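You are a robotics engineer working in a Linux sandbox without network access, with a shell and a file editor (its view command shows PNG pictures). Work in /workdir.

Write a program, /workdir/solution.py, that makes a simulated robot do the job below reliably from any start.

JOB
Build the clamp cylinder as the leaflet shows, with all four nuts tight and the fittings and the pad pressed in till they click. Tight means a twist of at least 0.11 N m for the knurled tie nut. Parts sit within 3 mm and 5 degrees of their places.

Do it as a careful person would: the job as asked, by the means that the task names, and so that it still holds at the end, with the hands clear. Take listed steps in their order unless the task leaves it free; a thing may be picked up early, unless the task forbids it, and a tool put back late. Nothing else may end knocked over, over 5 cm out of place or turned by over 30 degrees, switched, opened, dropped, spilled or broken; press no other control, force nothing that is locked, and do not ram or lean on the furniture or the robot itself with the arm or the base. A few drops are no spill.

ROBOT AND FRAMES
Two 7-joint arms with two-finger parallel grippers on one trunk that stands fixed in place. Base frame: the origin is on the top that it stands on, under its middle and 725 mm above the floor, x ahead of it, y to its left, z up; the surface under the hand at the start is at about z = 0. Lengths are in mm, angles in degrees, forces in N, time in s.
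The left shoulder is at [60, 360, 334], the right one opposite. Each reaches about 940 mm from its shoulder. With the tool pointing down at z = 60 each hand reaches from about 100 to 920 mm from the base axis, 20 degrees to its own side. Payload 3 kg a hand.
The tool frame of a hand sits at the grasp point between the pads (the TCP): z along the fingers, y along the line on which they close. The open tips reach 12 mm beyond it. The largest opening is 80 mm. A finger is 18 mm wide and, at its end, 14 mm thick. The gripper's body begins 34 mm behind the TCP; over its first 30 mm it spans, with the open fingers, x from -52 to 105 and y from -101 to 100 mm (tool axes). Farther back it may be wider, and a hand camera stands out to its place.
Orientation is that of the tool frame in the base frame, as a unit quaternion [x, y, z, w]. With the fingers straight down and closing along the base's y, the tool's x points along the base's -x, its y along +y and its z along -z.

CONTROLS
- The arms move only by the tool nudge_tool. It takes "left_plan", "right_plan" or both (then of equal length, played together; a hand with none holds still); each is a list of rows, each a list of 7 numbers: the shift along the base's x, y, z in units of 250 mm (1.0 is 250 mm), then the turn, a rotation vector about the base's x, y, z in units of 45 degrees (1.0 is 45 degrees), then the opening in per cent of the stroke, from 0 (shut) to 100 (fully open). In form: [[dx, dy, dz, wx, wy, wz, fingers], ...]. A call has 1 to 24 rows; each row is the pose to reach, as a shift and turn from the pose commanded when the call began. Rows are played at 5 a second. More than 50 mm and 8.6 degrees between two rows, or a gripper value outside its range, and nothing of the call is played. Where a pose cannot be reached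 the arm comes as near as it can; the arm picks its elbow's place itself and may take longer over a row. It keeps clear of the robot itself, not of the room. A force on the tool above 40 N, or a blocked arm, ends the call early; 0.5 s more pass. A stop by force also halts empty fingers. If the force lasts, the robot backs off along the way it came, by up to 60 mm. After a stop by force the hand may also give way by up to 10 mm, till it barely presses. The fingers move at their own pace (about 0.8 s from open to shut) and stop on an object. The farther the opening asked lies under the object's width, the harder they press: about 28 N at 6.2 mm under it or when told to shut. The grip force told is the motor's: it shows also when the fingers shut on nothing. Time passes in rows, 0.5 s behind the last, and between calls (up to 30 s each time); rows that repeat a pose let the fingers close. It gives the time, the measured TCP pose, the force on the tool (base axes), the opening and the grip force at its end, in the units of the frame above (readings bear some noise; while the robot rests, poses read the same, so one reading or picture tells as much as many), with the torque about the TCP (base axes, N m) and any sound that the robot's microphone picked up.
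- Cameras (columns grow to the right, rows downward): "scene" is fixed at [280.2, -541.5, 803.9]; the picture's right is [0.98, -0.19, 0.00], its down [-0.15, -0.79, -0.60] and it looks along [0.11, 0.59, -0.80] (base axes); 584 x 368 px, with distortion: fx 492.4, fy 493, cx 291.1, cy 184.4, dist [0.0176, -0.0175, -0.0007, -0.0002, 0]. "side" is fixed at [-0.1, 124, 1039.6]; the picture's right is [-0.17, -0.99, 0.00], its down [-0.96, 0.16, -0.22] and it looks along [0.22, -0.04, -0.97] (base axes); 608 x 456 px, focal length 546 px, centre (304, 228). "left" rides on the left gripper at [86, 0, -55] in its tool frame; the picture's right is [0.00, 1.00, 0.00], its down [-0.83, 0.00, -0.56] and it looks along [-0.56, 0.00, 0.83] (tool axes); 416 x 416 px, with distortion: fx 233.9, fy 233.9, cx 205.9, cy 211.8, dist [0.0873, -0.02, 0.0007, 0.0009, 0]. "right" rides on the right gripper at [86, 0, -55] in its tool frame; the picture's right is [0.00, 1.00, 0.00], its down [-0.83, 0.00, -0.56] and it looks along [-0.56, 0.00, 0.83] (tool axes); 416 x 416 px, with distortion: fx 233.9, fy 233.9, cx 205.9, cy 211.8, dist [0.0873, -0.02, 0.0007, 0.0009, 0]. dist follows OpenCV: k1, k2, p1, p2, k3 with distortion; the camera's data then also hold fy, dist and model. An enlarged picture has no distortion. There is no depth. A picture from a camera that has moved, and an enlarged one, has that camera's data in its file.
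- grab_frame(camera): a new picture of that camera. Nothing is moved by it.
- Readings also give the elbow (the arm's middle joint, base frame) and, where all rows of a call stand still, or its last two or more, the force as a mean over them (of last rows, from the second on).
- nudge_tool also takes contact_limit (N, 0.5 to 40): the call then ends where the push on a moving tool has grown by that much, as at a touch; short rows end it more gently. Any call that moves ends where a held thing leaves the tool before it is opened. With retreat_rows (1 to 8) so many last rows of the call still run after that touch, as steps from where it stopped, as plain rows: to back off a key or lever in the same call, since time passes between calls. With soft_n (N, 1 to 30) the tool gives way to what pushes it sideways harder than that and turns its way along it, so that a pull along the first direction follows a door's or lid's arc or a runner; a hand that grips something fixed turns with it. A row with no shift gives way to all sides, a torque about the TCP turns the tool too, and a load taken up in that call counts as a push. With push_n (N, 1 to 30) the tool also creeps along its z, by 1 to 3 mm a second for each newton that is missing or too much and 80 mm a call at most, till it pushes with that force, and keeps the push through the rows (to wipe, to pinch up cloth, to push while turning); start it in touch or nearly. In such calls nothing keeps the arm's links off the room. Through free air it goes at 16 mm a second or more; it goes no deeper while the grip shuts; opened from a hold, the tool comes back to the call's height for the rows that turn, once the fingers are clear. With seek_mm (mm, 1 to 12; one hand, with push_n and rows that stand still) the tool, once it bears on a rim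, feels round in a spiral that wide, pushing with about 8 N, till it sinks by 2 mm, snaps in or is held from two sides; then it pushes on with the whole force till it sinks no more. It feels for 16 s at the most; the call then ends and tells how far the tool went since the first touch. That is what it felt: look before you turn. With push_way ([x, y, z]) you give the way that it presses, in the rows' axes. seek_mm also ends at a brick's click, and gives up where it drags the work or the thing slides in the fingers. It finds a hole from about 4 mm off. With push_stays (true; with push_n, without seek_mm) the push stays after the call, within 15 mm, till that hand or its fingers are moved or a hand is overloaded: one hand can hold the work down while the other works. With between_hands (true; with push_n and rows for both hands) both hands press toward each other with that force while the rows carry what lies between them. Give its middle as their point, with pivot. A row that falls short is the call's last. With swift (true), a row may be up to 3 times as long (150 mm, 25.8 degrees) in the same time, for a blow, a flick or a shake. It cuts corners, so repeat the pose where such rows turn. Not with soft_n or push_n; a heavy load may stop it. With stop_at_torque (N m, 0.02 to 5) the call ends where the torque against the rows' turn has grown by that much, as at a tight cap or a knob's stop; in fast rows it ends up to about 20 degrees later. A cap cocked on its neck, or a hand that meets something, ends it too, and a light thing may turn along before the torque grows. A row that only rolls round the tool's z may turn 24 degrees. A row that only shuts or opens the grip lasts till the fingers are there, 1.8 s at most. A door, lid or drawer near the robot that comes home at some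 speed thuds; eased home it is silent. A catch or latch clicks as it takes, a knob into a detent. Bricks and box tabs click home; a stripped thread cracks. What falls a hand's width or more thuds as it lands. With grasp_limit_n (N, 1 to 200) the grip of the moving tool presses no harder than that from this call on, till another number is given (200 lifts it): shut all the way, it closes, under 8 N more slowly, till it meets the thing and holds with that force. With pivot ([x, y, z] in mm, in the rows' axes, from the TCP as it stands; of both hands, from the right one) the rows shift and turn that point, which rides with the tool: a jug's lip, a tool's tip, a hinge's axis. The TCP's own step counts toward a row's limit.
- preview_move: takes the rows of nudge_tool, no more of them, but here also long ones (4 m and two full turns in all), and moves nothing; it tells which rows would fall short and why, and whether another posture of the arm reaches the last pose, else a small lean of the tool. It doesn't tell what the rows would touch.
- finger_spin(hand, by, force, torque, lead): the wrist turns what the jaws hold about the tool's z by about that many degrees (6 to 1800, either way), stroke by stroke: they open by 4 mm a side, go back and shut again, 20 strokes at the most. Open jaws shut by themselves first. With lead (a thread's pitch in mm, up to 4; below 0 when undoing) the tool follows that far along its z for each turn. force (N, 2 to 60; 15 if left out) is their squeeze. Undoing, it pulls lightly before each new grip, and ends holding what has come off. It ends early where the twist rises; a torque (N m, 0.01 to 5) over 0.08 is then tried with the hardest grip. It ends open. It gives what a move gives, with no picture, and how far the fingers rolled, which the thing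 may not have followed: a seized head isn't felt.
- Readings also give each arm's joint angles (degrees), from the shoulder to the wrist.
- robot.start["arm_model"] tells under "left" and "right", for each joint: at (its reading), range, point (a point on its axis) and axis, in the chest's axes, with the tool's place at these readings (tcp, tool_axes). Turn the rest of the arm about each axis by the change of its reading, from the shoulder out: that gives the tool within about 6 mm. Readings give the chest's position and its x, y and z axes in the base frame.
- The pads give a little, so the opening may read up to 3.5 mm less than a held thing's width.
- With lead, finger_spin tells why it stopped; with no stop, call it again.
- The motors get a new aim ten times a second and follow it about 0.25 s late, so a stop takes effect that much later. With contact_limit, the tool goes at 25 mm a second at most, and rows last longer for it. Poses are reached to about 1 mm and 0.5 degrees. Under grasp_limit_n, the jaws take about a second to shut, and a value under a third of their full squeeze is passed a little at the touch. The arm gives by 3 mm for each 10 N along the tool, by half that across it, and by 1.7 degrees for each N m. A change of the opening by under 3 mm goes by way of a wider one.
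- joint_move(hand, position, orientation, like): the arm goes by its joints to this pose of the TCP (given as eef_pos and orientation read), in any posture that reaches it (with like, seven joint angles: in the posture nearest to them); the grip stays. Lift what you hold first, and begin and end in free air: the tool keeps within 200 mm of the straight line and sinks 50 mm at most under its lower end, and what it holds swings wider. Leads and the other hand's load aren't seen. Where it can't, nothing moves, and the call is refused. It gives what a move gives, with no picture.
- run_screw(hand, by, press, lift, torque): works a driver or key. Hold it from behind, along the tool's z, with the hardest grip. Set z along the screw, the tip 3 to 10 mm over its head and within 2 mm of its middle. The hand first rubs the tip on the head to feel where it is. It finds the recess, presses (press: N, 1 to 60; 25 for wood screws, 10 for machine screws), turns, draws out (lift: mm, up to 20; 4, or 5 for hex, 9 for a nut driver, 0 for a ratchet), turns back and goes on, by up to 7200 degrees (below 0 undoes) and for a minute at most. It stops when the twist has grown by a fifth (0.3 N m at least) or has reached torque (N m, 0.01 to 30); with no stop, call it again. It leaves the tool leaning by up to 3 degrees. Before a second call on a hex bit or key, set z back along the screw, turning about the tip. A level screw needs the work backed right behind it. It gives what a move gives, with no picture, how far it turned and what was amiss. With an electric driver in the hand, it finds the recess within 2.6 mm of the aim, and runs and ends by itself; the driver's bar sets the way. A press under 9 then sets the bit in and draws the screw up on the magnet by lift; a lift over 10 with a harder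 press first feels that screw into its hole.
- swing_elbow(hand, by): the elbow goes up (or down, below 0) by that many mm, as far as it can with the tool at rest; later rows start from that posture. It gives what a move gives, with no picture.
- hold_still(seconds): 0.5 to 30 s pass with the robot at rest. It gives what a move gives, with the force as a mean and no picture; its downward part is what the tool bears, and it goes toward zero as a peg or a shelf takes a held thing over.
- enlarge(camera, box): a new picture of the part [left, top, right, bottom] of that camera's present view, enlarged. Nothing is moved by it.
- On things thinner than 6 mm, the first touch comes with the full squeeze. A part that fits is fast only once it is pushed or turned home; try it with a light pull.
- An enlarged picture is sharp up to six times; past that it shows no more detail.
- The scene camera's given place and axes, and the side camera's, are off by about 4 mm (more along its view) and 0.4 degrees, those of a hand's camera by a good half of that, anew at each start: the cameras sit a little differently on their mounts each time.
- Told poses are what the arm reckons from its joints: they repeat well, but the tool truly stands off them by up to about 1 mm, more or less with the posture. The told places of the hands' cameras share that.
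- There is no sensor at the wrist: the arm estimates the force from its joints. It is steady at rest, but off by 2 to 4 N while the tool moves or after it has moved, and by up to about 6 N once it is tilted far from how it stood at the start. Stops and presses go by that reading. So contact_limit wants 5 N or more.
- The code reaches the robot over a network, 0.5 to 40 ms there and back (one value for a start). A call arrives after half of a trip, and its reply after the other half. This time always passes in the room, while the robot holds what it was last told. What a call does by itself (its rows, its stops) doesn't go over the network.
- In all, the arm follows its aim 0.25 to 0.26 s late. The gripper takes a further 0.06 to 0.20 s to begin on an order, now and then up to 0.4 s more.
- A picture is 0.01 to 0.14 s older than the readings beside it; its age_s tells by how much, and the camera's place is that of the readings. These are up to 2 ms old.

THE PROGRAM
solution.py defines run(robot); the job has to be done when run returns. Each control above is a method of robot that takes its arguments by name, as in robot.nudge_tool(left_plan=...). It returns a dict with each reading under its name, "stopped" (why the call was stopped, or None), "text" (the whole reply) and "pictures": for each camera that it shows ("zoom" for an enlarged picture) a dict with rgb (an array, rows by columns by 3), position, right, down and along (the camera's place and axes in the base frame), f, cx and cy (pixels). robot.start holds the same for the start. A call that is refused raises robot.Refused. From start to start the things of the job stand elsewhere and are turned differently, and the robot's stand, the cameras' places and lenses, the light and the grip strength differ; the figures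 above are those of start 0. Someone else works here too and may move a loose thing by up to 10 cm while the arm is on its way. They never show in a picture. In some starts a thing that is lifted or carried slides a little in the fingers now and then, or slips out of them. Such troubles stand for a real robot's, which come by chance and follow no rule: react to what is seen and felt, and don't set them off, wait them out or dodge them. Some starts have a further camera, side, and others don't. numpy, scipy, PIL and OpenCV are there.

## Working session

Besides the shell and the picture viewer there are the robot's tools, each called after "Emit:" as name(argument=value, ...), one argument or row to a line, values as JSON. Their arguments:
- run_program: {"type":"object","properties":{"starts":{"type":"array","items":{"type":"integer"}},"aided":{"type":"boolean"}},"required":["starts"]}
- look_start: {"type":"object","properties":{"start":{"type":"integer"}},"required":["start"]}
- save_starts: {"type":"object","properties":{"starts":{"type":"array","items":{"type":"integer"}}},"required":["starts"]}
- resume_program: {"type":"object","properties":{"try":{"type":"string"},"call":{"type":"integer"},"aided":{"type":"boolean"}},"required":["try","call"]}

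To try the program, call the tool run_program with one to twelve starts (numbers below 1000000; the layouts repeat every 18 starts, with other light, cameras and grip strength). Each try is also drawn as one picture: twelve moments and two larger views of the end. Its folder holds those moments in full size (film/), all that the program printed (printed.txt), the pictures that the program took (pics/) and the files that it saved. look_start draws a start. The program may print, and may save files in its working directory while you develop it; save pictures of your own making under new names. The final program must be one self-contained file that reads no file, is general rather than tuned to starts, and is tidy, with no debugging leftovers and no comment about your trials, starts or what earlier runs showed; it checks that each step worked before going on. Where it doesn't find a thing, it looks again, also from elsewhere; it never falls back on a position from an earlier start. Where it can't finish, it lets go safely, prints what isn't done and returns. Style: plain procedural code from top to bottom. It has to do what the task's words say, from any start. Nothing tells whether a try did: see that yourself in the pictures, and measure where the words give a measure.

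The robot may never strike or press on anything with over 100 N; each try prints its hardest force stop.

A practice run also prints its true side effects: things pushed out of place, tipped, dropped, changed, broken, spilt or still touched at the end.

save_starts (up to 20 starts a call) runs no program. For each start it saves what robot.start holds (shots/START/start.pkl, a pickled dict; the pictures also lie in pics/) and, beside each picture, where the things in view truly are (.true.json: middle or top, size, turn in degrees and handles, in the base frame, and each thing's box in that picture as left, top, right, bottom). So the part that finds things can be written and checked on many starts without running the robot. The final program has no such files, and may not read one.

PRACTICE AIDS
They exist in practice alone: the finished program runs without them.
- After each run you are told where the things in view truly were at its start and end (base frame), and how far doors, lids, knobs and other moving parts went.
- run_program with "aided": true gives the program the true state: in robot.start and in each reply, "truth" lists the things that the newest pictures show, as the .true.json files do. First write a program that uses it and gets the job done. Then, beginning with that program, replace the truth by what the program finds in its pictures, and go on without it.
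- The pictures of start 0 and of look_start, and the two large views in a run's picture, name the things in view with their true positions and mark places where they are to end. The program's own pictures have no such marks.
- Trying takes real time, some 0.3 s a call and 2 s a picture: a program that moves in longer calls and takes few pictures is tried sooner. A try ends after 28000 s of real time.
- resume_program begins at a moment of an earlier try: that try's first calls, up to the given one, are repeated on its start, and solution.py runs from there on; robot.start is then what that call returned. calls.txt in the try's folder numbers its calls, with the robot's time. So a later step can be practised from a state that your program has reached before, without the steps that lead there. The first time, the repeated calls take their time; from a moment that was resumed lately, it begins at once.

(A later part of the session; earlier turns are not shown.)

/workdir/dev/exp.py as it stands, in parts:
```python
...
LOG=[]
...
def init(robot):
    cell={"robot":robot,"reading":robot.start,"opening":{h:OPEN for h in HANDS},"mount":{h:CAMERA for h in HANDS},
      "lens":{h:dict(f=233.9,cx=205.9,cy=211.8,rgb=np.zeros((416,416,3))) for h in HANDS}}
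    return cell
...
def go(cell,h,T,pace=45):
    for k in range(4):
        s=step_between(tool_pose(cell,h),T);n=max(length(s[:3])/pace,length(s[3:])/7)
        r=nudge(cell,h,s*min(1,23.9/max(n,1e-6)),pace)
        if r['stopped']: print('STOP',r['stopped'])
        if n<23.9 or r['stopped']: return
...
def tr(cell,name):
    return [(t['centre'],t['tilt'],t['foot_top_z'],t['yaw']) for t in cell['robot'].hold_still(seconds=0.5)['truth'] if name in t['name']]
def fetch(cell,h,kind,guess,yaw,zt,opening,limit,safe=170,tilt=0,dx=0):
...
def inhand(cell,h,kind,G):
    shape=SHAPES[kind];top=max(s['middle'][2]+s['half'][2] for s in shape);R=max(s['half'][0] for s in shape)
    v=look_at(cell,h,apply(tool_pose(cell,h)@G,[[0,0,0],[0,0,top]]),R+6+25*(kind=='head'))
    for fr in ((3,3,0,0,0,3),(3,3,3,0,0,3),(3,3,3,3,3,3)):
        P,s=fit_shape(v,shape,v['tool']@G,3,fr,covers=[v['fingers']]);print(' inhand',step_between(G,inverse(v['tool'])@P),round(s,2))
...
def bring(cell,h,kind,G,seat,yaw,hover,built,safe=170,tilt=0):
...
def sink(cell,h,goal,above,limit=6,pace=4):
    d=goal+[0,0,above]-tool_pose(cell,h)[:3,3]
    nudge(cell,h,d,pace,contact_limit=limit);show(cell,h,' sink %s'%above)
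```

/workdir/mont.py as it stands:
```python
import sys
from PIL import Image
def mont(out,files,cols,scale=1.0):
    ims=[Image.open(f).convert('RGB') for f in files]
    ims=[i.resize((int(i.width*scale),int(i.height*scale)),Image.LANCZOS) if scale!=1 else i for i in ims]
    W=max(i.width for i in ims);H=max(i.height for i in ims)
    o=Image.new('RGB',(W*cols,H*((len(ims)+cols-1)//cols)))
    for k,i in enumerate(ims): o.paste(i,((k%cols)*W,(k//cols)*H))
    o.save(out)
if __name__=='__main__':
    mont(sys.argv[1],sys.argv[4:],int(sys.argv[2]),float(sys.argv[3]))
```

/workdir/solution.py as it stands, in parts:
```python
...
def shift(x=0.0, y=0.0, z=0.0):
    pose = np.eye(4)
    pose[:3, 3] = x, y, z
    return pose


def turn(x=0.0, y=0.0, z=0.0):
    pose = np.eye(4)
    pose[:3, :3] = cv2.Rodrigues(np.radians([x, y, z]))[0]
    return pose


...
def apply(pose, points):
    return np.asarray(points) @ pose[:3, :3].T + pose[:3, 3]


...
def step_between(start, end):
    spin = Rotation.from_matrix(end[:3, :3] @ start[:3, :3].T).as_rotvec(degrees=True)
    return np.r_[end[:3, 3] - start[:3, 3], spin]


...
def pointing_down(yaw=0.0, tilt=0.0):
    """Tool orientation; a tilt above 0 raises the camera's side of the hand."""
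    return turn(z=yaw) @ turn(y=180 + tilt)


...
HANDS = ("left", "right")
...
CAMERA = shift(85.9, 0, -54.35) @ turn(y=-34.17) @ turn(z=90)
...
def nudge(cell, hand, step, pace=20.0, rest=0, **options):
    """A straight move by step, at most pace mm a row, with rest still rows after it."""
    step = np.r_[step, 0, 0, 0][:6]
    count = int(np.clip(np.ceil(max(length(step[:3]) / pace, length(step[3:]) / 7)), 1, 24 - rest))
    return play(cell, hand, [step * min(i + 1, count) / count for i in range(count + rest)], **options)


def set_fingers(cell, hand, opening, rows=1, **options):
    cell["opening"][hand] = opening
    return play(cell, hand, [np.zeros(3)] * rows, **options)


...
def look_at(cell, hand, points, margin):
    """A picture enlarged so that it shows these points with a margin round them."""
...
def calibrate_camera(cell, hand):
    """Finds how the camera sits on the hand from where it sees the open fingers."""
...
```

View /workdir/pics/a.png

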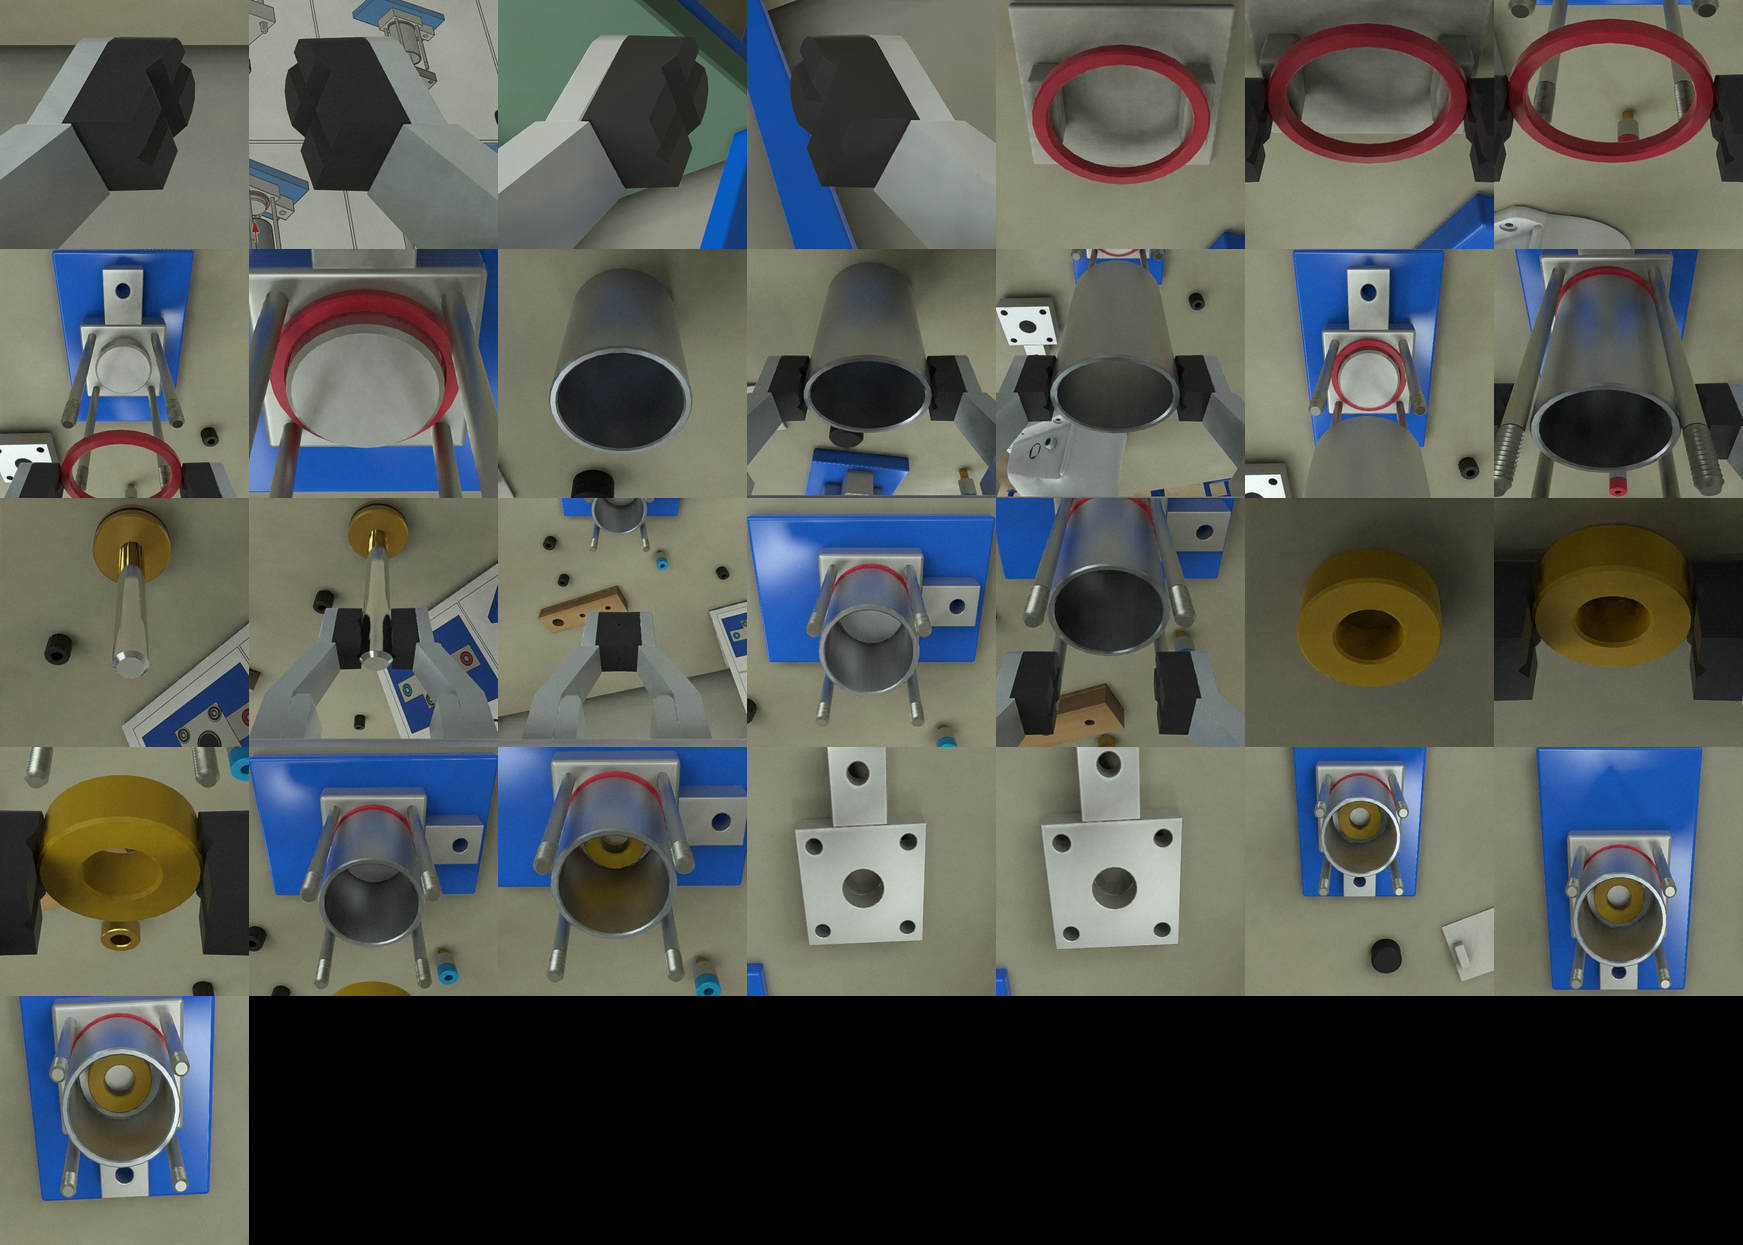

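```bash
cd /workdir; sed -i 's/    for fr in ((3,3,0,0,0,3),(3,3,3,0,0,3),(3,3,3,3,3,3)):/    for fr in ((3,3,3,3,3,3),):/' dev/exp.py; cat src/[123]*.py dev/exp.py - > solution.py <<'E'
def run(robot):
    cell=init(robot);h='right'
    try:
        T={}
        for t in robot.start['truth']: T.setdefault(t['name'],[]).append(shift(*t['centre'][:2],t['foot_top_z'][0])@turn(z=t['yaw']))
        go(cell,'left',shift(420,300,340)@pointing_down(0));go(cell,'left',shift(300,650,340)@pointing_down(50))
        go(cell,h,shift(400,-200,300)@pointing_down(0))
        for k in HANDS: print(calibrate_camera(cell,k),step_between(CAMERA,cell['mount'][k]))
        cell['F']=T['cylinder foot'][0];built=[]
        G=fetch(cell,h,'gasket',T['barrel gasket'][0],150,12.4,60,3)
        g=bring(cell,h,'gasket',G,[0,0,30],0,125,built);sink(cell,h,g,46)
        set_fingers(cell,h,60);print(tr(cell,'barrel gasket'));built.append(('gasket',shift(z=30)))
        G=fetch(cell,h,'barrel',T['cylinder barrel'][0],10,58,62,200)
        g=bring(cell,h,'barrel',G,[0,0,34],-90,125,built,200);sink(cell,h,g,10);sink(cell,h,g,-3,pace=1.5)
        set_fingers(cell,h,60);print(tr(cell,'barrel'));built.append(('barrel',shift(z=34)))
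        G=fetch(cell,h,'piston',T['piston'][0],130,93,40,200)
        g=bring(cell,h,'piston',G,[0,0,40],0,125,built,225);sink(cell,h,g,58);sink(cell,h,g,38,pace=1.5);sink(cell,h,g,-3,10)
        set_fingers(cell,h,30);print(tr(cell,'piston'));built.append(('piston',shift(z=40)))
        G=fetch(cell,h,'buffer ring',T['buffer ring'][0],100,13.5,44,10)
        g=bring(cell,h,'buffer ring',G,[0,0,55],0,148,built,175);sink(cell,h,g,78,pace=1.5);sink(cell,h,g,41)
        set_fingers(cell,h,40);nudge(cell,h,[0,0,80]);look_at(cell,h,apply(cell['F'],[0,0,92]),50);print(tr(cell,'buffer'))
        G=fetch(cell,h,'head',T['cylinder head'][0]@shift(-16.5),180,18,76,200,dx=4)
        g=bring(cell,h,'head',G,[0,0,94],0,148,built,175);sink(cell,h,g,28);sink(cell,h,g,18,pace=1.5);sink(cell,h,g,-5,pace=2)
        set_fingers(cell,h,70);nudge(cell,h,[0,0,60]);look_at(cell,h,apply(cell['F'],[0,0,112]),50);print(tr(cell,'cylinder head'));built.append(('head',shift(z=94)))
        G=fetch(cell,h,'bush',T['rod bush'][0],130,25.5,40,200)
        g=bring(cell,h,'bush',G,[0,0,102],0,148,built,175);sink(cell,h,g,32,pace=1.5);sink(cell,h,g,-8,pace=2)
        set_fingers(cell,h,36);nudge(cell,h,[0,0,60]);look_at(cell,h,apply(cell['F'],[0,0,112]),50);print(tr(cell,'bush'));built.append(('bush',shift(z=102)))
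        G=fetch(cell,h,'nut',min(T['knurled tie nut'],key=lambda P:P[1,3]+P[0,3]*-.1),100,15,28,200)
        g=bring(cell,h,'nut',G,[21,21,114],-135,143,built,175);sink(cell,h,g,7)
    finally:
        pickle.dump(LOG,open('log.pkl','wb'));pickle.dump((cell['mount'],cell['F'],T,built,G,g),open('/workdir/dev/state.pkl','wb'))
    print(' '*3000)
E
```

```text
(no output)
```

Emit:
run_program(
  starts=[13],
  aided=true,
)

```text
start 13: the program ran to its end; ended at 157 s after 133 calls; force stops 1, the hardest at 50 N; side effects: none; picture: runs/007_start13/film.png
truly, at the start (base frame, mm): cylinder foot middle [270.0, -78.0, 60.0], turned 166.0 degrees; barrel gasket middle [143.0, 50.0, 14.0], turned -81.0 degrees; cylinder barrel middle [430.0, -60.0, 30.0], turned 90.0 degrees; piston middle [197.0, 208.0, 50.0], turned -160.0 degrees; buffer ring middle [280.0, 85.0, 5.0], turned 8.0 degrees; cylinder head middle [573.0, -223.0, 10.0], turned -81.0 degrees; rod bush middle [341.0, -274.0, 11.0], turned -24.0 degrees; knurled tie nut middle [393.0, -127.0, 7.0], turned 95.0 degrees; knurled tie nut middle [438.0, -126.0, 7.0], turned 123.0 degrees; knurled tie nut middle [275.0, -193.0, 7.0], turned 180.0 degrees; knurled tie nut middle [391.0, -197.0, 7.0], turned 8.0 degrees; red air fitting middle [366.0, -411.0, 16.0], turned 124.0 degrees; blue air fitting middle [447.0, -3.0, 16.0], turned 3.0 degrees; pressure pad middle [285.0, 207.0, 9.0], turned 108.0 degrees; cylinder leaflet middle [629.0, 150.0, 133.0], turned -90.0 degrees; fitting block middle [445.0, -250.0, 10.0], turned -90.0 degrees
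truly, at the end (base frame, mm): cylinder foot middle [270.0, -78.0, 60.0], turned 166.0 degrees; barrel gasket middle [271.0, -78.0, 32.0], turned -65.0 degrees; cylinder barrel middle [271.0, -78.0, 64.0], turned 156.0 degrees; piston middle [272.0, -79.0, 90.0], turned -119.0 degrees; buffer ring middle [272.0, -78.0, 61.0], turned 79.0 degrees; cylinder head middle [290.0, 137.0, 10.0], turned -142.0 degrees; rod bush middle [272.0, -79.0, 77.0], turned 23.0 degrees; knurled tie nut middle [393.0, -127.0, 7.0], turned 95.0 degrees; knurled tie nut middle [438.0, -126.0, 7.0], turned 123.0 degrees; knurled tie nut middle [275.0, -193.0, 7.0], turned 180.0 degrees; knurled tie nut middle [391.0, -197.0, 7.0], turned 8.0 degrees; red air fitting middle [366.0, -411.0, 16.0], turned 124.0 degrees; blue air fitting middle [447.0, -3.0, 16.0], turned 3.0 degrees; pressure pad middle [285.0, 207.0, 9.0], turned 108.0 degrees; gasket rest middle [143.0, 50.0, 6.0], turned -81.0 degrees; fitting block middle [441.0, -250.0, 10.0], turned -89.0 degrees
```

```bash
cd /workdir; cut -c1-150 runs/007*/printed.txt | grep -v '^down\|aligned'; tail -1 runs/007*/calls.txt; python3 mont.py pics/a.png 7 0.6 $(ls runs/007*/pics/*.png | tail -21)
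```

```text
0.9033652218905363 [ 0.52 -1.    0.2   0.1  -0.    0.15]
0.8768518621271307 [ 0.79  0.17 -2.88 -0.14  0.   -0.01]
gasket seen [142.67  50.56  12.  ] -81.19993991843094 0.6562212430513822
shut 15.2 [143.6, 49.9, 23.5] F [0.6, 0.6, -1.8] M [-0.06, -0.13, 0.08] w 48.3 4.6 
 grip [ 0.48 -0.12 11.7 ] 0.640371044476827
 inhand [-0.58  0.3   0.53 -0.61 -0.28 -0.06] 0.7
 foot [269.99 -78.1    0.19] 165.72 0.7
 goal [270.07 -78.22  41.87] 0
 sink 46 22.9 [269.9, -78.3, 88.3] F [1.0, 2.0, -0.9] M [-0.15, -0.02, 0.11] w 48.3 5.0 
[([271.0, -78.0, 32.0], 0, [30.0, 34.0], -65.0)]
barrel seen [429.49 -60.43   0.  ] 86.26362747560587 0.699867057800293
shut 35.3 [429.9, -59.6, 57.8] F [0.5, -0.1, -2.1] M [0.19, 0.02, 0.11] w 44.8 30.9 
 grip [ 0.57 -0.1  57.82] 0.6548766414676093
 inhand [-0.55 -0.01  0.77 -0.21 -0.34 -0.2 ] 0.72
 foot [269.73 -78.12  -0.38] 165.76 0.79
 goal [270.25 -77.85  91.39] 0
 sink 10 45.8 [269.9, -77.9, 101.3] F [0.1, 0.6, -1.6] M [0.15, -0.15, 0.15] w 44.8 30.7 
 sink -3 48.1 [270.2, -78.0, 91.8] F [1.0, -1.0, 0.9] M [0.21, 0.14, 0.03] w 44.8 30.8 {'stopped': "stopped in row 9 (right hand): the force on the to
[([271.0, -78.0, 32.0], 0, [30.0, 34.0], -65.0), ([270.0, -78.0, 64.0], 0, [34.0, 94.0], 155.0)]
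piston seen [197.74 207.18   0.  ] -157.49105104796783 0.6491478172508446
shut 57.3 [198.4, 207.1, 93.6] F [2.2, 0.8, 1.0] M [-0.23, 0.02, 0.18] w 11.6 30.7 
 grip [ 0.09  0.09 93.61] 0.6367810977402554
 inhand [ 0.47 -0.03 -1.71  0.11 -1.5  -0.06] 0.69
 foot [270.28 -78.53   0.15] 165.77 0.79
 goal [270.99 -78.82 134.02] 0
 sink 58 64.4 [271.6, -78.6, 191.5] F [1.0, 0.9, -3.8] M [0.0, -0.17, 0.14] w 11.6 31.2 
 sink 38 67.5 [271.2, -78.8, 172.0] F [1.5, 0.4, -2.0] M [0.08, 0.06, 0.09] w 11.6 31.1 
 sink -3 70.5 [270.6, -79.2, 133.7] F [-0.4, -0.3, -1.3] M [0.15, -0.25, 0.12] w 11.6 30.9 {'stopped': "stopped in row 11 (right hand): the force on t
[([269.0, -79.0, 90.0], 0, [40.0, 140.0], -125.0)]
buffer ring seen [279.7   85.07   0.  ] 5.648956358564457 0.690086634018842
shut 81.4 [280.3, 85.2, 12.7] F [-0.8, -1.2, 0.9] M [0.15, -0.26, 0.05] w 27.5 9.7 
 grip [ 2.32 -0.08 12.54] 0.6310261936052471
 inhand [-1.29 -0.02  0.71 -0.55 -1.3  -0.  ] 0.55
 foot [270.23 -78.67  -0.26] 165.72 0.76
 goal [268.79 -78.29  67.21] 0
 sink 78 89.9 [269.4, -77.9, 145.4] F [-0.4, -0.7, -0.1] M [0.36, -0.15, -0.03] w 27.5 9.5 
 sink 41 92.4 [268.7, -78.3, 108.0] F [0.2, 0.3, 0.6] M [0.05, -0.14, 0.19] w 27.5 9.2 
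[([270.0, -79.0, 61.0], 0, [56.0, 66.0], 74.0)]
head seen [ 571.22 -206.55    0.  ] -80.94418838601435 0.7241981715372164
shut 103.3 [572.4, -211.5, 18.3] F [0.2, -1.3, 0.1] M [0.14, -0.1, 0.1] w 57.8 31.1 
 grip [-4.65 -0.21 18.33] 0.7593143063762128
 inhand [-0.1   0.02 -0.04 -0.04 -0.04 -0.09] 0.75
 foot [269.62 -78.3    0.01] 165.7 0.72
 goal [274.81 -80.08 112.17] -179.7018143418129
 sink 28 115.0 [275.1, -79.6, 158.5] F [1.3, 0.8, -2.6] M [0.05, 0.03, 0.02] w 57.8 31.0 {'stopped': "stopped in row 4 (right hand): the force on the 
 sink 18 116.1 [275.1, -79.7, 158.5] F [-0.6, 1.9, -2.3] M [-0.08, -0.2, -0.09] w 57.8 31.4 {'stopped': "stopped in row 3 (right hand): the force on t
 sink -5 117.1 [275.1, -79.7, 158.5] F [1.2, 1.4, -1.3] M [-0.03, -0.08, -0.03] w 57.8 31.2 {'stopped': "stopped in row 2 (right hand): the force on t
[([278.0, -81.0, 151.0], 59, [107.0, 196.0], 166.0)]
bush seen [ 340.98 -274.64    0.  ] -6.07002703669242 0.7359714084201389
shut 130.4 [341.6, -275.0, 25.5] F [0.5, 0.2, -0.9] M [0.07, -0.08, 0.03] w 23.8 31.4 
 grip [ 0.18 -0.02 25.31] 0.5987548033396403
 inhand [ 0.83 -0.03  0.2  -0.04  0.21  0.  ] 0.37
 foot [268.73 -77.78   0.08] 165.88 0.61
 goal [269.37 -78.15 127.27] 0
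 sink 32 137.8 [269.0, -77.8, 159.1] F [1.0, 0.0, 0.1] M [0.18, 0.02, 0.14] w 23.2 31.6 
 sink -8 138.9 [269.3, -77.9, 158.2] F [0.9, 0.7, -1.7] M [0.04, 0.0, 0.05] w 23.2 30.6 {'stopped': "stopped in row 3 (right hand): the force on the t
[([272.0, -79.0, 77.0], 0, [66.0, 88.0], 23.0)]
nut seen [ 391.35 -196.71    0.  ] -0.23007123661348874 0.6883220076560974
shut 149.2 [401.4, -195.9, 31.7] F [0.4, 0.2, 0.8] M [0.16, -0.14, -0.07] w 0.0 23.1 {'stops so far': '1, the hardest at 50 N'}
 grip [ 0.16 11.19 30.99] 0.5815506819840316
 inhand [ 2.14 -1.18 -0.44  0.37 -1.11  0.12] 0.18
 foot [269.34 -77.72  -0.34] 165.57 0.71
 goal [ 249.6  -102.55  144.89] 0
 sink 7 156.7 [249.8, -103.2, 151.2] F [0.6, 0.3, 0.3] M [0.09, -0.02, 0.12] w 0.0 22.9 {'stops so far': '1, the hardest at 50 N'}
                                                                                                                                                      
133 156.7 s nudge_tool
```

View /workdir/pics/a.png

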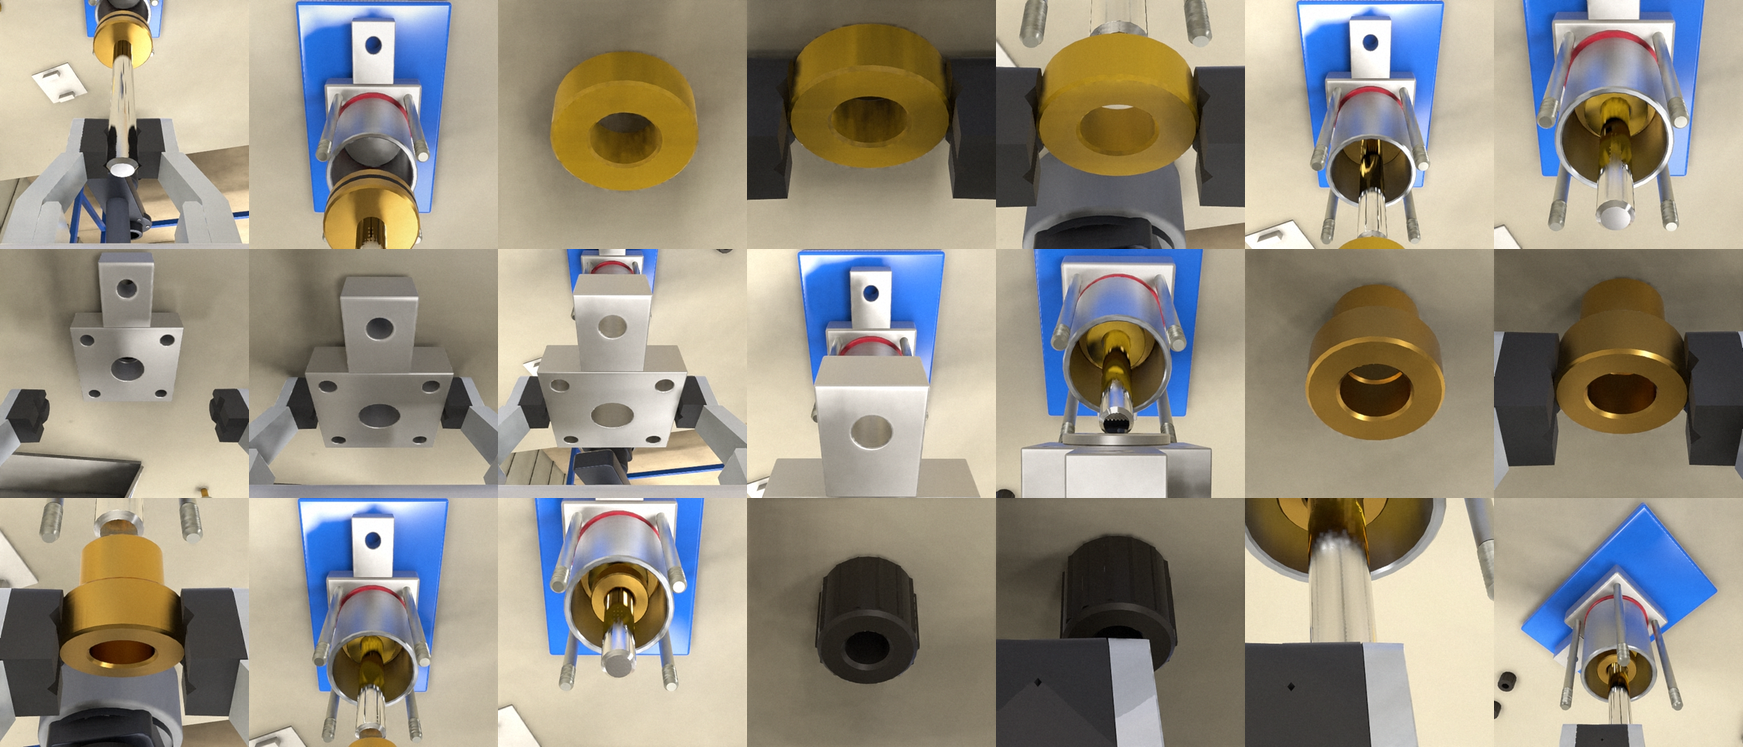

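```bash
cd /workdir && ls -la . src dev runs && cat src/10_shapes.py src/20_robot.py
```

```text
.:
total 72
drwxr-xr-x  8 agent agent  4096 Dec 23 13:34 .
drwxr-xr-x 22 root  root   4096 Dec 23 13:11 ..
drwxr-xr-x  2 agent agent  4096 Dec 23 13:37 dev
-rw-r--r--  1 agent agent  1156 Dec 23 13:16 lay.py
-rw-r--r--  1 agent agent  1608 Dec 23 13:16 laydraw.py
-rw-r--r--  1 agent agent   530 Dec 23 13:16 mont.py
drwxr-xr-x  2 agent agent  4096 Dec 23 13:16 pics
drwxr-xr-x  8 agent agent  4096 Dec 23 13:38 runs
drwxr-xr-x 20 agent agent  4096 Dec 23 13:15 shots
-rw-r--r--  1 agent agent 25605 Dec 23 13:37 solution.py
drwxr-xr-x  2 agent agent  4096 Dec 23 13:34 src
drwxr-xr-x  3 agent agent  4096 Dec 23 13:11 start0

dev:
total 56
drwxr-xr-x 2 agent agent 4096 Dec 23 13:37 .
drwxr-xr-x 8 agent agent 4096 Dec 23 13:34 ..
-rw-r--r-- 1 agent agent  960 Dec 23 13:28 P.pkl
-rw-r--r-- 1 agent agent 4121 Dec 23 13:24 base0.py
-rw-r--r-- 1 agent agent 3886 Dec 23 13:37 exp.py
-rw-r--r-- 1 agent agent 1430 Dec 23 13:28 m1.py
-rw-r--r-- 1 agent agent 2985 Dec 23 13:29 m2.py
-rw-r--r-- 1 agent agent 1470 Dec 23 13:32 m3.py
-rw-r--r-- 1 agent agent 1106 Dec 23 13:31 m4.py
-rw-r--r-- 1 agent agent  780 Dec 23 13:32 m5.py
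-rw-r--r-- 1 agent agent 3386 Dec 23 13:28 meas.py
-rw-r--r-- 1 agent agent 4498 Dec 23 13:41 state.pkl

runs:
total 32
drwxr-xr-x 8 agent agent 4096 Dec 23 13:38 .
drwxr-xr-x 8 agent agent 4096 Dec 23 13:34 ..
drwxr-xr-x 4 agent agent 4096 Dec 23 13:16 002_start0
drwxr-xr-x 4 agent agent 4096 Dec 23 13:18 003_start0
drwxr-xr-x 4 agent agent 4096 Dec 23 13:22 004_start0
drwxr-xr-x 4 agent agent 4096 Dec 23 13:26 005_start0
drwxr-xr-x 4 agent agent 4096 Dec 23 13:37 006_start15
drwxr-xr-x 4 agent agent 4096 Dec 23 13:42 007_start13

src:
total 32
drwxr-xr-x 2 agent agent 4096 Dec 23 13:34 .
drwxr-xr-x 8 agent agent 4096 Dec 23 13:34 ..
-rw-r--r-- 1 agent agent 7895 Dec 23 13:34 10_shapes.py
-rw-r--r-- 1 agent agent 1794 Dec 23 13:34 20_robot.py
-rw-r--r-- 1 agent agent 9353 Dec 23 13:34 30_vision.py
"""Builds the clamp cylinder as its leaflet shows.

Lengths are in mm, angles in degrees, forces in N. A pose is a 4 x 4 matrix in the base frame.
Parts are found by fitting their outlines to pictures of the hand cameras.
"""
import itertools

import cv2
import numpy as np
from scipy.spatial.transform import Rotation


class NotDone(Exception):
    """A step that could not be finished."""


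# ---------------------------------------------------------------- poses

def shift(x=0.0, y=0.0, z=0.0):
    pose = np.eye(4)
    pose[:3, 3] = x, y, z
    return pose


def turn(x=0.0, y=0.0, z=0.0):
    pose = np.eye(4)
    pose[:3, :3] = cv2.Rodrigues(np.radians([x, y, z]))[0]
    return pose


def inverse(pose):
    return np.linalg.inv(pose)


def apply(pose, points):
    return np.asarray(points) @ pose[:3, :3].T + pose[:3, 3]


def displaced(pose, step):
    """The pose shifted by step[:3] and turned about its own origin by step[3:]."""
    result = turn(*step[3:]) @ pose
    result[:3, 3] = pose[:3, 3] + step[:3]
    return result


def step_between(start, end):
    spin = Rotation.from_matrix(end[:3, :3] @ start[:3, :3].T).as_rotvec(degrees=True)
    return np.r_[end[:3, 3] - start[:3, 3], spin]


def length(vector):
    return np.linalg.norm(vector, axis=-1)


def wrapped(angle):
    return (angle + 180) % 360 - 180


def heading(pose):
    """Turn about the vertical, of a part or of the tool, taken from its y axis."""
    return np.degrees(np.arctan2(-pose[0, 1], pose[1, 1]))


def lean(pose):
    return np.degrees(np.arccos(np.clip(pose[2, 2], -1, 1)))


def pointing_down(yaw=0.0, tilt=0.0):
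    """Tool orientation; a tilt above 0 raises the camera's side of the hand."""
    return turn(z=yaw) @ turn(y=180 + tilt)


# ---------------------------------------------------------------- shapes

def cylinder(radius, low, high, colour, bore=0.0, bevel=0.6, at=(0, 0)):
    return {"round": True, "middle": np.array([*at, (low + high) / 2]), "colour": colour,
            "half": np.array([radius, radius, (high - low) / 2]), "bore": bore, "bevel": bevel,
            "holes": [(0, 0, bore)] if bore else []}


def block(xs, ys, zs, colour, bevel=0.0, holes=()):
    spans = np.array([xs, ys, zs], float)
    middle = spans.mean(axis=1)
    return {"round": False, "middle": middle, "colour": colour, "bevel": bevel,
            "half": abs(spans[:, 1] - spans[:, 0]) / 2,
            "holes": [(x - middle[0], y - middle[1], r) for x, y, r in holes]}


def fitting(colour):
    return [cylinder(7.45, 22, 31, colour, bore=2.9), cylinder(7.4, 10, 22, "metal", bevel=0.1),
            cylinder(3.9, 0, 10, "brass")]


TIE_RODS = [(21, 21), (-21, -21), (21, -21), (-21, 21)]
PORT = 50.0
SHAPES = {
    "foot": [block((-70, 70), (-45, 45), (0, 12), "blue", 1.0),
             block((-29, 29), (-29, 29), (12, 30), "metal", 1.2),
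             block((-62, -29), (-12, 12), (12, 30), "metal", 0.6, [(-PORT, 0, 4.5)]),
             cylinder(19.3, 30, 40, "metal", bevel=1.2)]
            + [cylinder(2.85, 30, 119, "metal", bevel=1.0, at=rod) for rod in TIE_RODS],
    "gasket": [cylinder(24.5, 0, 4, "red", bore=20.5)],
    "barrel": [cylinder(22.9, 0, 60, "metal", bore=20.1)],
    "piston": [cylinder(19.4, 0, 15, "brass", bevel=1.0), cylinder(5.8, 15, 100, "metal", bevel=1.2)],
    "buffer ring": [cylinder(13.9, 0, 10, "yellow", bore=6.35)],
    "head": [block((-29, 29), (-29, 29), (0, 19.6), "metal", 0.6,
                   [(0, 0, 9.65)] + [(*rod, 3.75) for rod in TIE_RODS]),
             block((29, 62), (-12, 12), (0, 19.6), "metal", 0.6, [(PORT, 0, 4.5)])],
    "bush": [cylinder(12.4, 12, 22, "brass", bore=6.4), cylinder(8.9, 0, 12, "brass", bore=6.4)],
    "nut": [cylinder(7.6, 0, 14, "black", bore=3.2, bevel=0.9)],
    "red fitting": fitting("red"),
    "blue fitting": fitting("cyan"),
    "pad": [cylinder(12.95, 0, 18, "black", bevel=1.4)],
    "fitting block": [block((-70, 70), (-22, 22), (0, 20), "wood", 0.6)],
}


def finger_shape(width):
    """Both fingers in the tool frame, as a staircase of blocks."""
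    steps = [(9, -1.5, 14.5, -5, 12), (10, 8, 19, -13, -5), (10.5, 12, 24, -22, -13), (11, 10, 25, -34, -22)]
    return [block((-x, x), (side * (width / 2 + inner), side * (width / 2 + outer)), (back, front), "black")
            for x, inner, outer, back, front in steps for side in (-1, 1)]


def distance_to(shape, pose, points):
    """Signed distance from points to a shape at a pose."""
    local = (points - pose[:3, 3]) @ pose[:3, :3]
    nearest = np.full(local.shape[:-1], np.inf)
    for solid in shape:
        x, y, z = (abs(local[..., i] - solid["middle"][i]) for i in range(3))
        if solid["round"]:
            r = np.sqrt(x * x + y * y)
            gaps = [np.maximum(r - solid["half"][0], solid["bore"] - r if solid["bore"] else -np.inf)]
        else:
            gaps = [x - solid["half"][0], y - solid["half"][1]]
        gaps = np.array(gaps + [z - solid["half"][2]])
        outside = np.sqrt((np.maximum(gaps, 0) ** 2).sum(axis=0))
        nearest = np.minimum(nearest, outside + np.minimum(gaps.max(axis=0), 0))
    return nearest


def line(start, end, spacing):
    """Edge samples: rows of a point and the edge's direction there."""
    start, way = np.asarray(start, float), np.subtract(end, start)
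    count = max(2, int(length(way) / spacing))
    share = (np.arange(count)[:, None] + 0.5) / count
    return np.hstack([start + share * way, np.tile(way / length(way), (count, 1))])


def circle(x, y, z, radius, spacing):
    angle = np.linspace(0, 2 * np.pi, max(10, int(6.3 * radius / spacing)), endpoint=False)
    cos, sin = np.cos(angle), np.sin(angle)
    return np.stack([x + radius * cos, y + radius * sin, z + 0 * cos, -sin, cos, 0 * cos], axis=1)


def solid_edges(solid, eye, spacing):
    """The rims, edges and side outlines of a solid, as seen from eye."""
    x, y, z = solid["half"] - solid["bevel"] / 2
    eye = eye - solid["middle"]
    edges = [circle(hx, hy, np.copysign(z, eye[2]), r, spacing / 1.5) for hx, hy, r in solid["holes"]]
    if solid["round"]:
        radius = solid["half"][0]
        edges += [circle(0, 0, level, x, spacing) for level in (-z, z)]
        if length(eye[:2]) > 1.5 * radius:
            spread = np.arccos(radius / length(eye[:2]))
            for angle in np.arctan2(eye[1], eye[0]) + np.array([-spread, spread]):
                at = radius * np.cos(angle), radius * np.sin(angle)
                slant = max(length(eye[:2]) / length(eye), 0.2)
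                edges.append(line((*at, -z), (*at, z), spacing / slant))
    else:
        for a, b in itertools.product((-1, 1), repeat=2):
            edges += [line((-x, a * y, b * z), (x, a * y, b * z), spacing),
                      line((a * x, -y, b * z), (a * x, y, b * z), spacing),
                      line((a * x, b * y, -z), (a * x, b * y, z), 1.5 * spacing)]
    return np.vstack(edges) + np.r_[solid["middle"], 0, 0, 0]


def in_sight(points, eye, covers):
    """Which points no cover, a pair of shape and pose, hides from eye."""
    rays = eye - points
    reach = np.r_[1.0, 2.0, 3.2, 4.5, 6.0, np.arange(8.0, 170.0, 3.0)]
    samples = points[:, None] + reach[:, None] * (rays / length(rays)[:, None])[:, None]
    seen = np.ones(len(points), bool)
    for shape, pose in covers:
        depth = distance_to(shape, pose, samples[seen])
        seen[seen] = (depth > np.where(reach < 7, -0.65, 0.0)).all(axis=1)
    return seen


def outline(shape, pose, eye, covers=()):
    """Samples of the edges of a shape that show from eye, in the base frame."""
    spacing = np.clip(max(solid["half"][0] for solid in shape) / 12, 0.9, 3.0)
    edges = np.vstack([solid_edges(solid, apply(inverse(pose), eye), spacing) for solid in shape])
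    edges = np.hstack([apply(pose, edges[:, :3]), edges[:, 3:] @ pose[:3, :3].T])
    return edges[in_sight(edges[:, :3], eye, [(shape, pose), *covers])]


# ---------------------------------------------------------------- the robot

HANDS = ("left", "right")
OPEN = 80.0
CAMERA = shift(85.9, 0, -54.35) @ turn(y=-34.17) @ turn(z=90)


def call(cell, control, **arguments):
    """Runs a control that moves the robot and keeps its readings."""
    cell["reading"] = getattr(cell["robot"], control)(**arguments)
    return cell["reading"]


def tool_pose(cell, hand):
    pose = shift(*cell["reading"][hand + "_eef_pos"])
    pose[:3, :3] = Rotation.from_quat(cell["reading"][hand + "_orientation"]).as_matrix()
    return pose


def width(cell, hand):
    return cell["reading"][hand + "_width"]


def force(cell, hand):
    return np.array(cell["reading"][hand + "_contact_force"])


def joints(cell, hand):
    return np.array(cell["reading"][hand + "_joint angles"])


def row(step, opening):
    step = np.r_[step, 0, 0, 0][:6]
    return [float(v) for v in (*step[:3] / 250, *step[3:] / 45, np.clip(100 * opening / OPEN, 0, 100))]


def play(cell, hand, steps, **options):
    """One call through steps that all count from the present pose; the grip stays."""
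    rows = [row(step, cell["opening"][hand]) for step in steps]
    return call(cell, "nudge_tool", **{hand + "_plan": rows}, **options)


def nudge(cell, hand, step, pace=20.0, rest=0, **options):
    """A straight move by step, at most pace mm a row, with rest still rows after it."""
    step = np.r_[step, 0, 0, 0][:6]
    count = int(np.clip(np.ceil(max(length(step[:3]) / pace, length(step[3:]) / 7)), 1, 24 - rest))
    return play(cell, hand, [step * min(i + 1, count) / count for i in range(count + rest)], **options)


def set_fingers(cell, hand, opening, rows=1, **options):
    cell["opening"][hand] = opening
    return play(cell, hand, [np.zeros(3)] * rows, **options)
```

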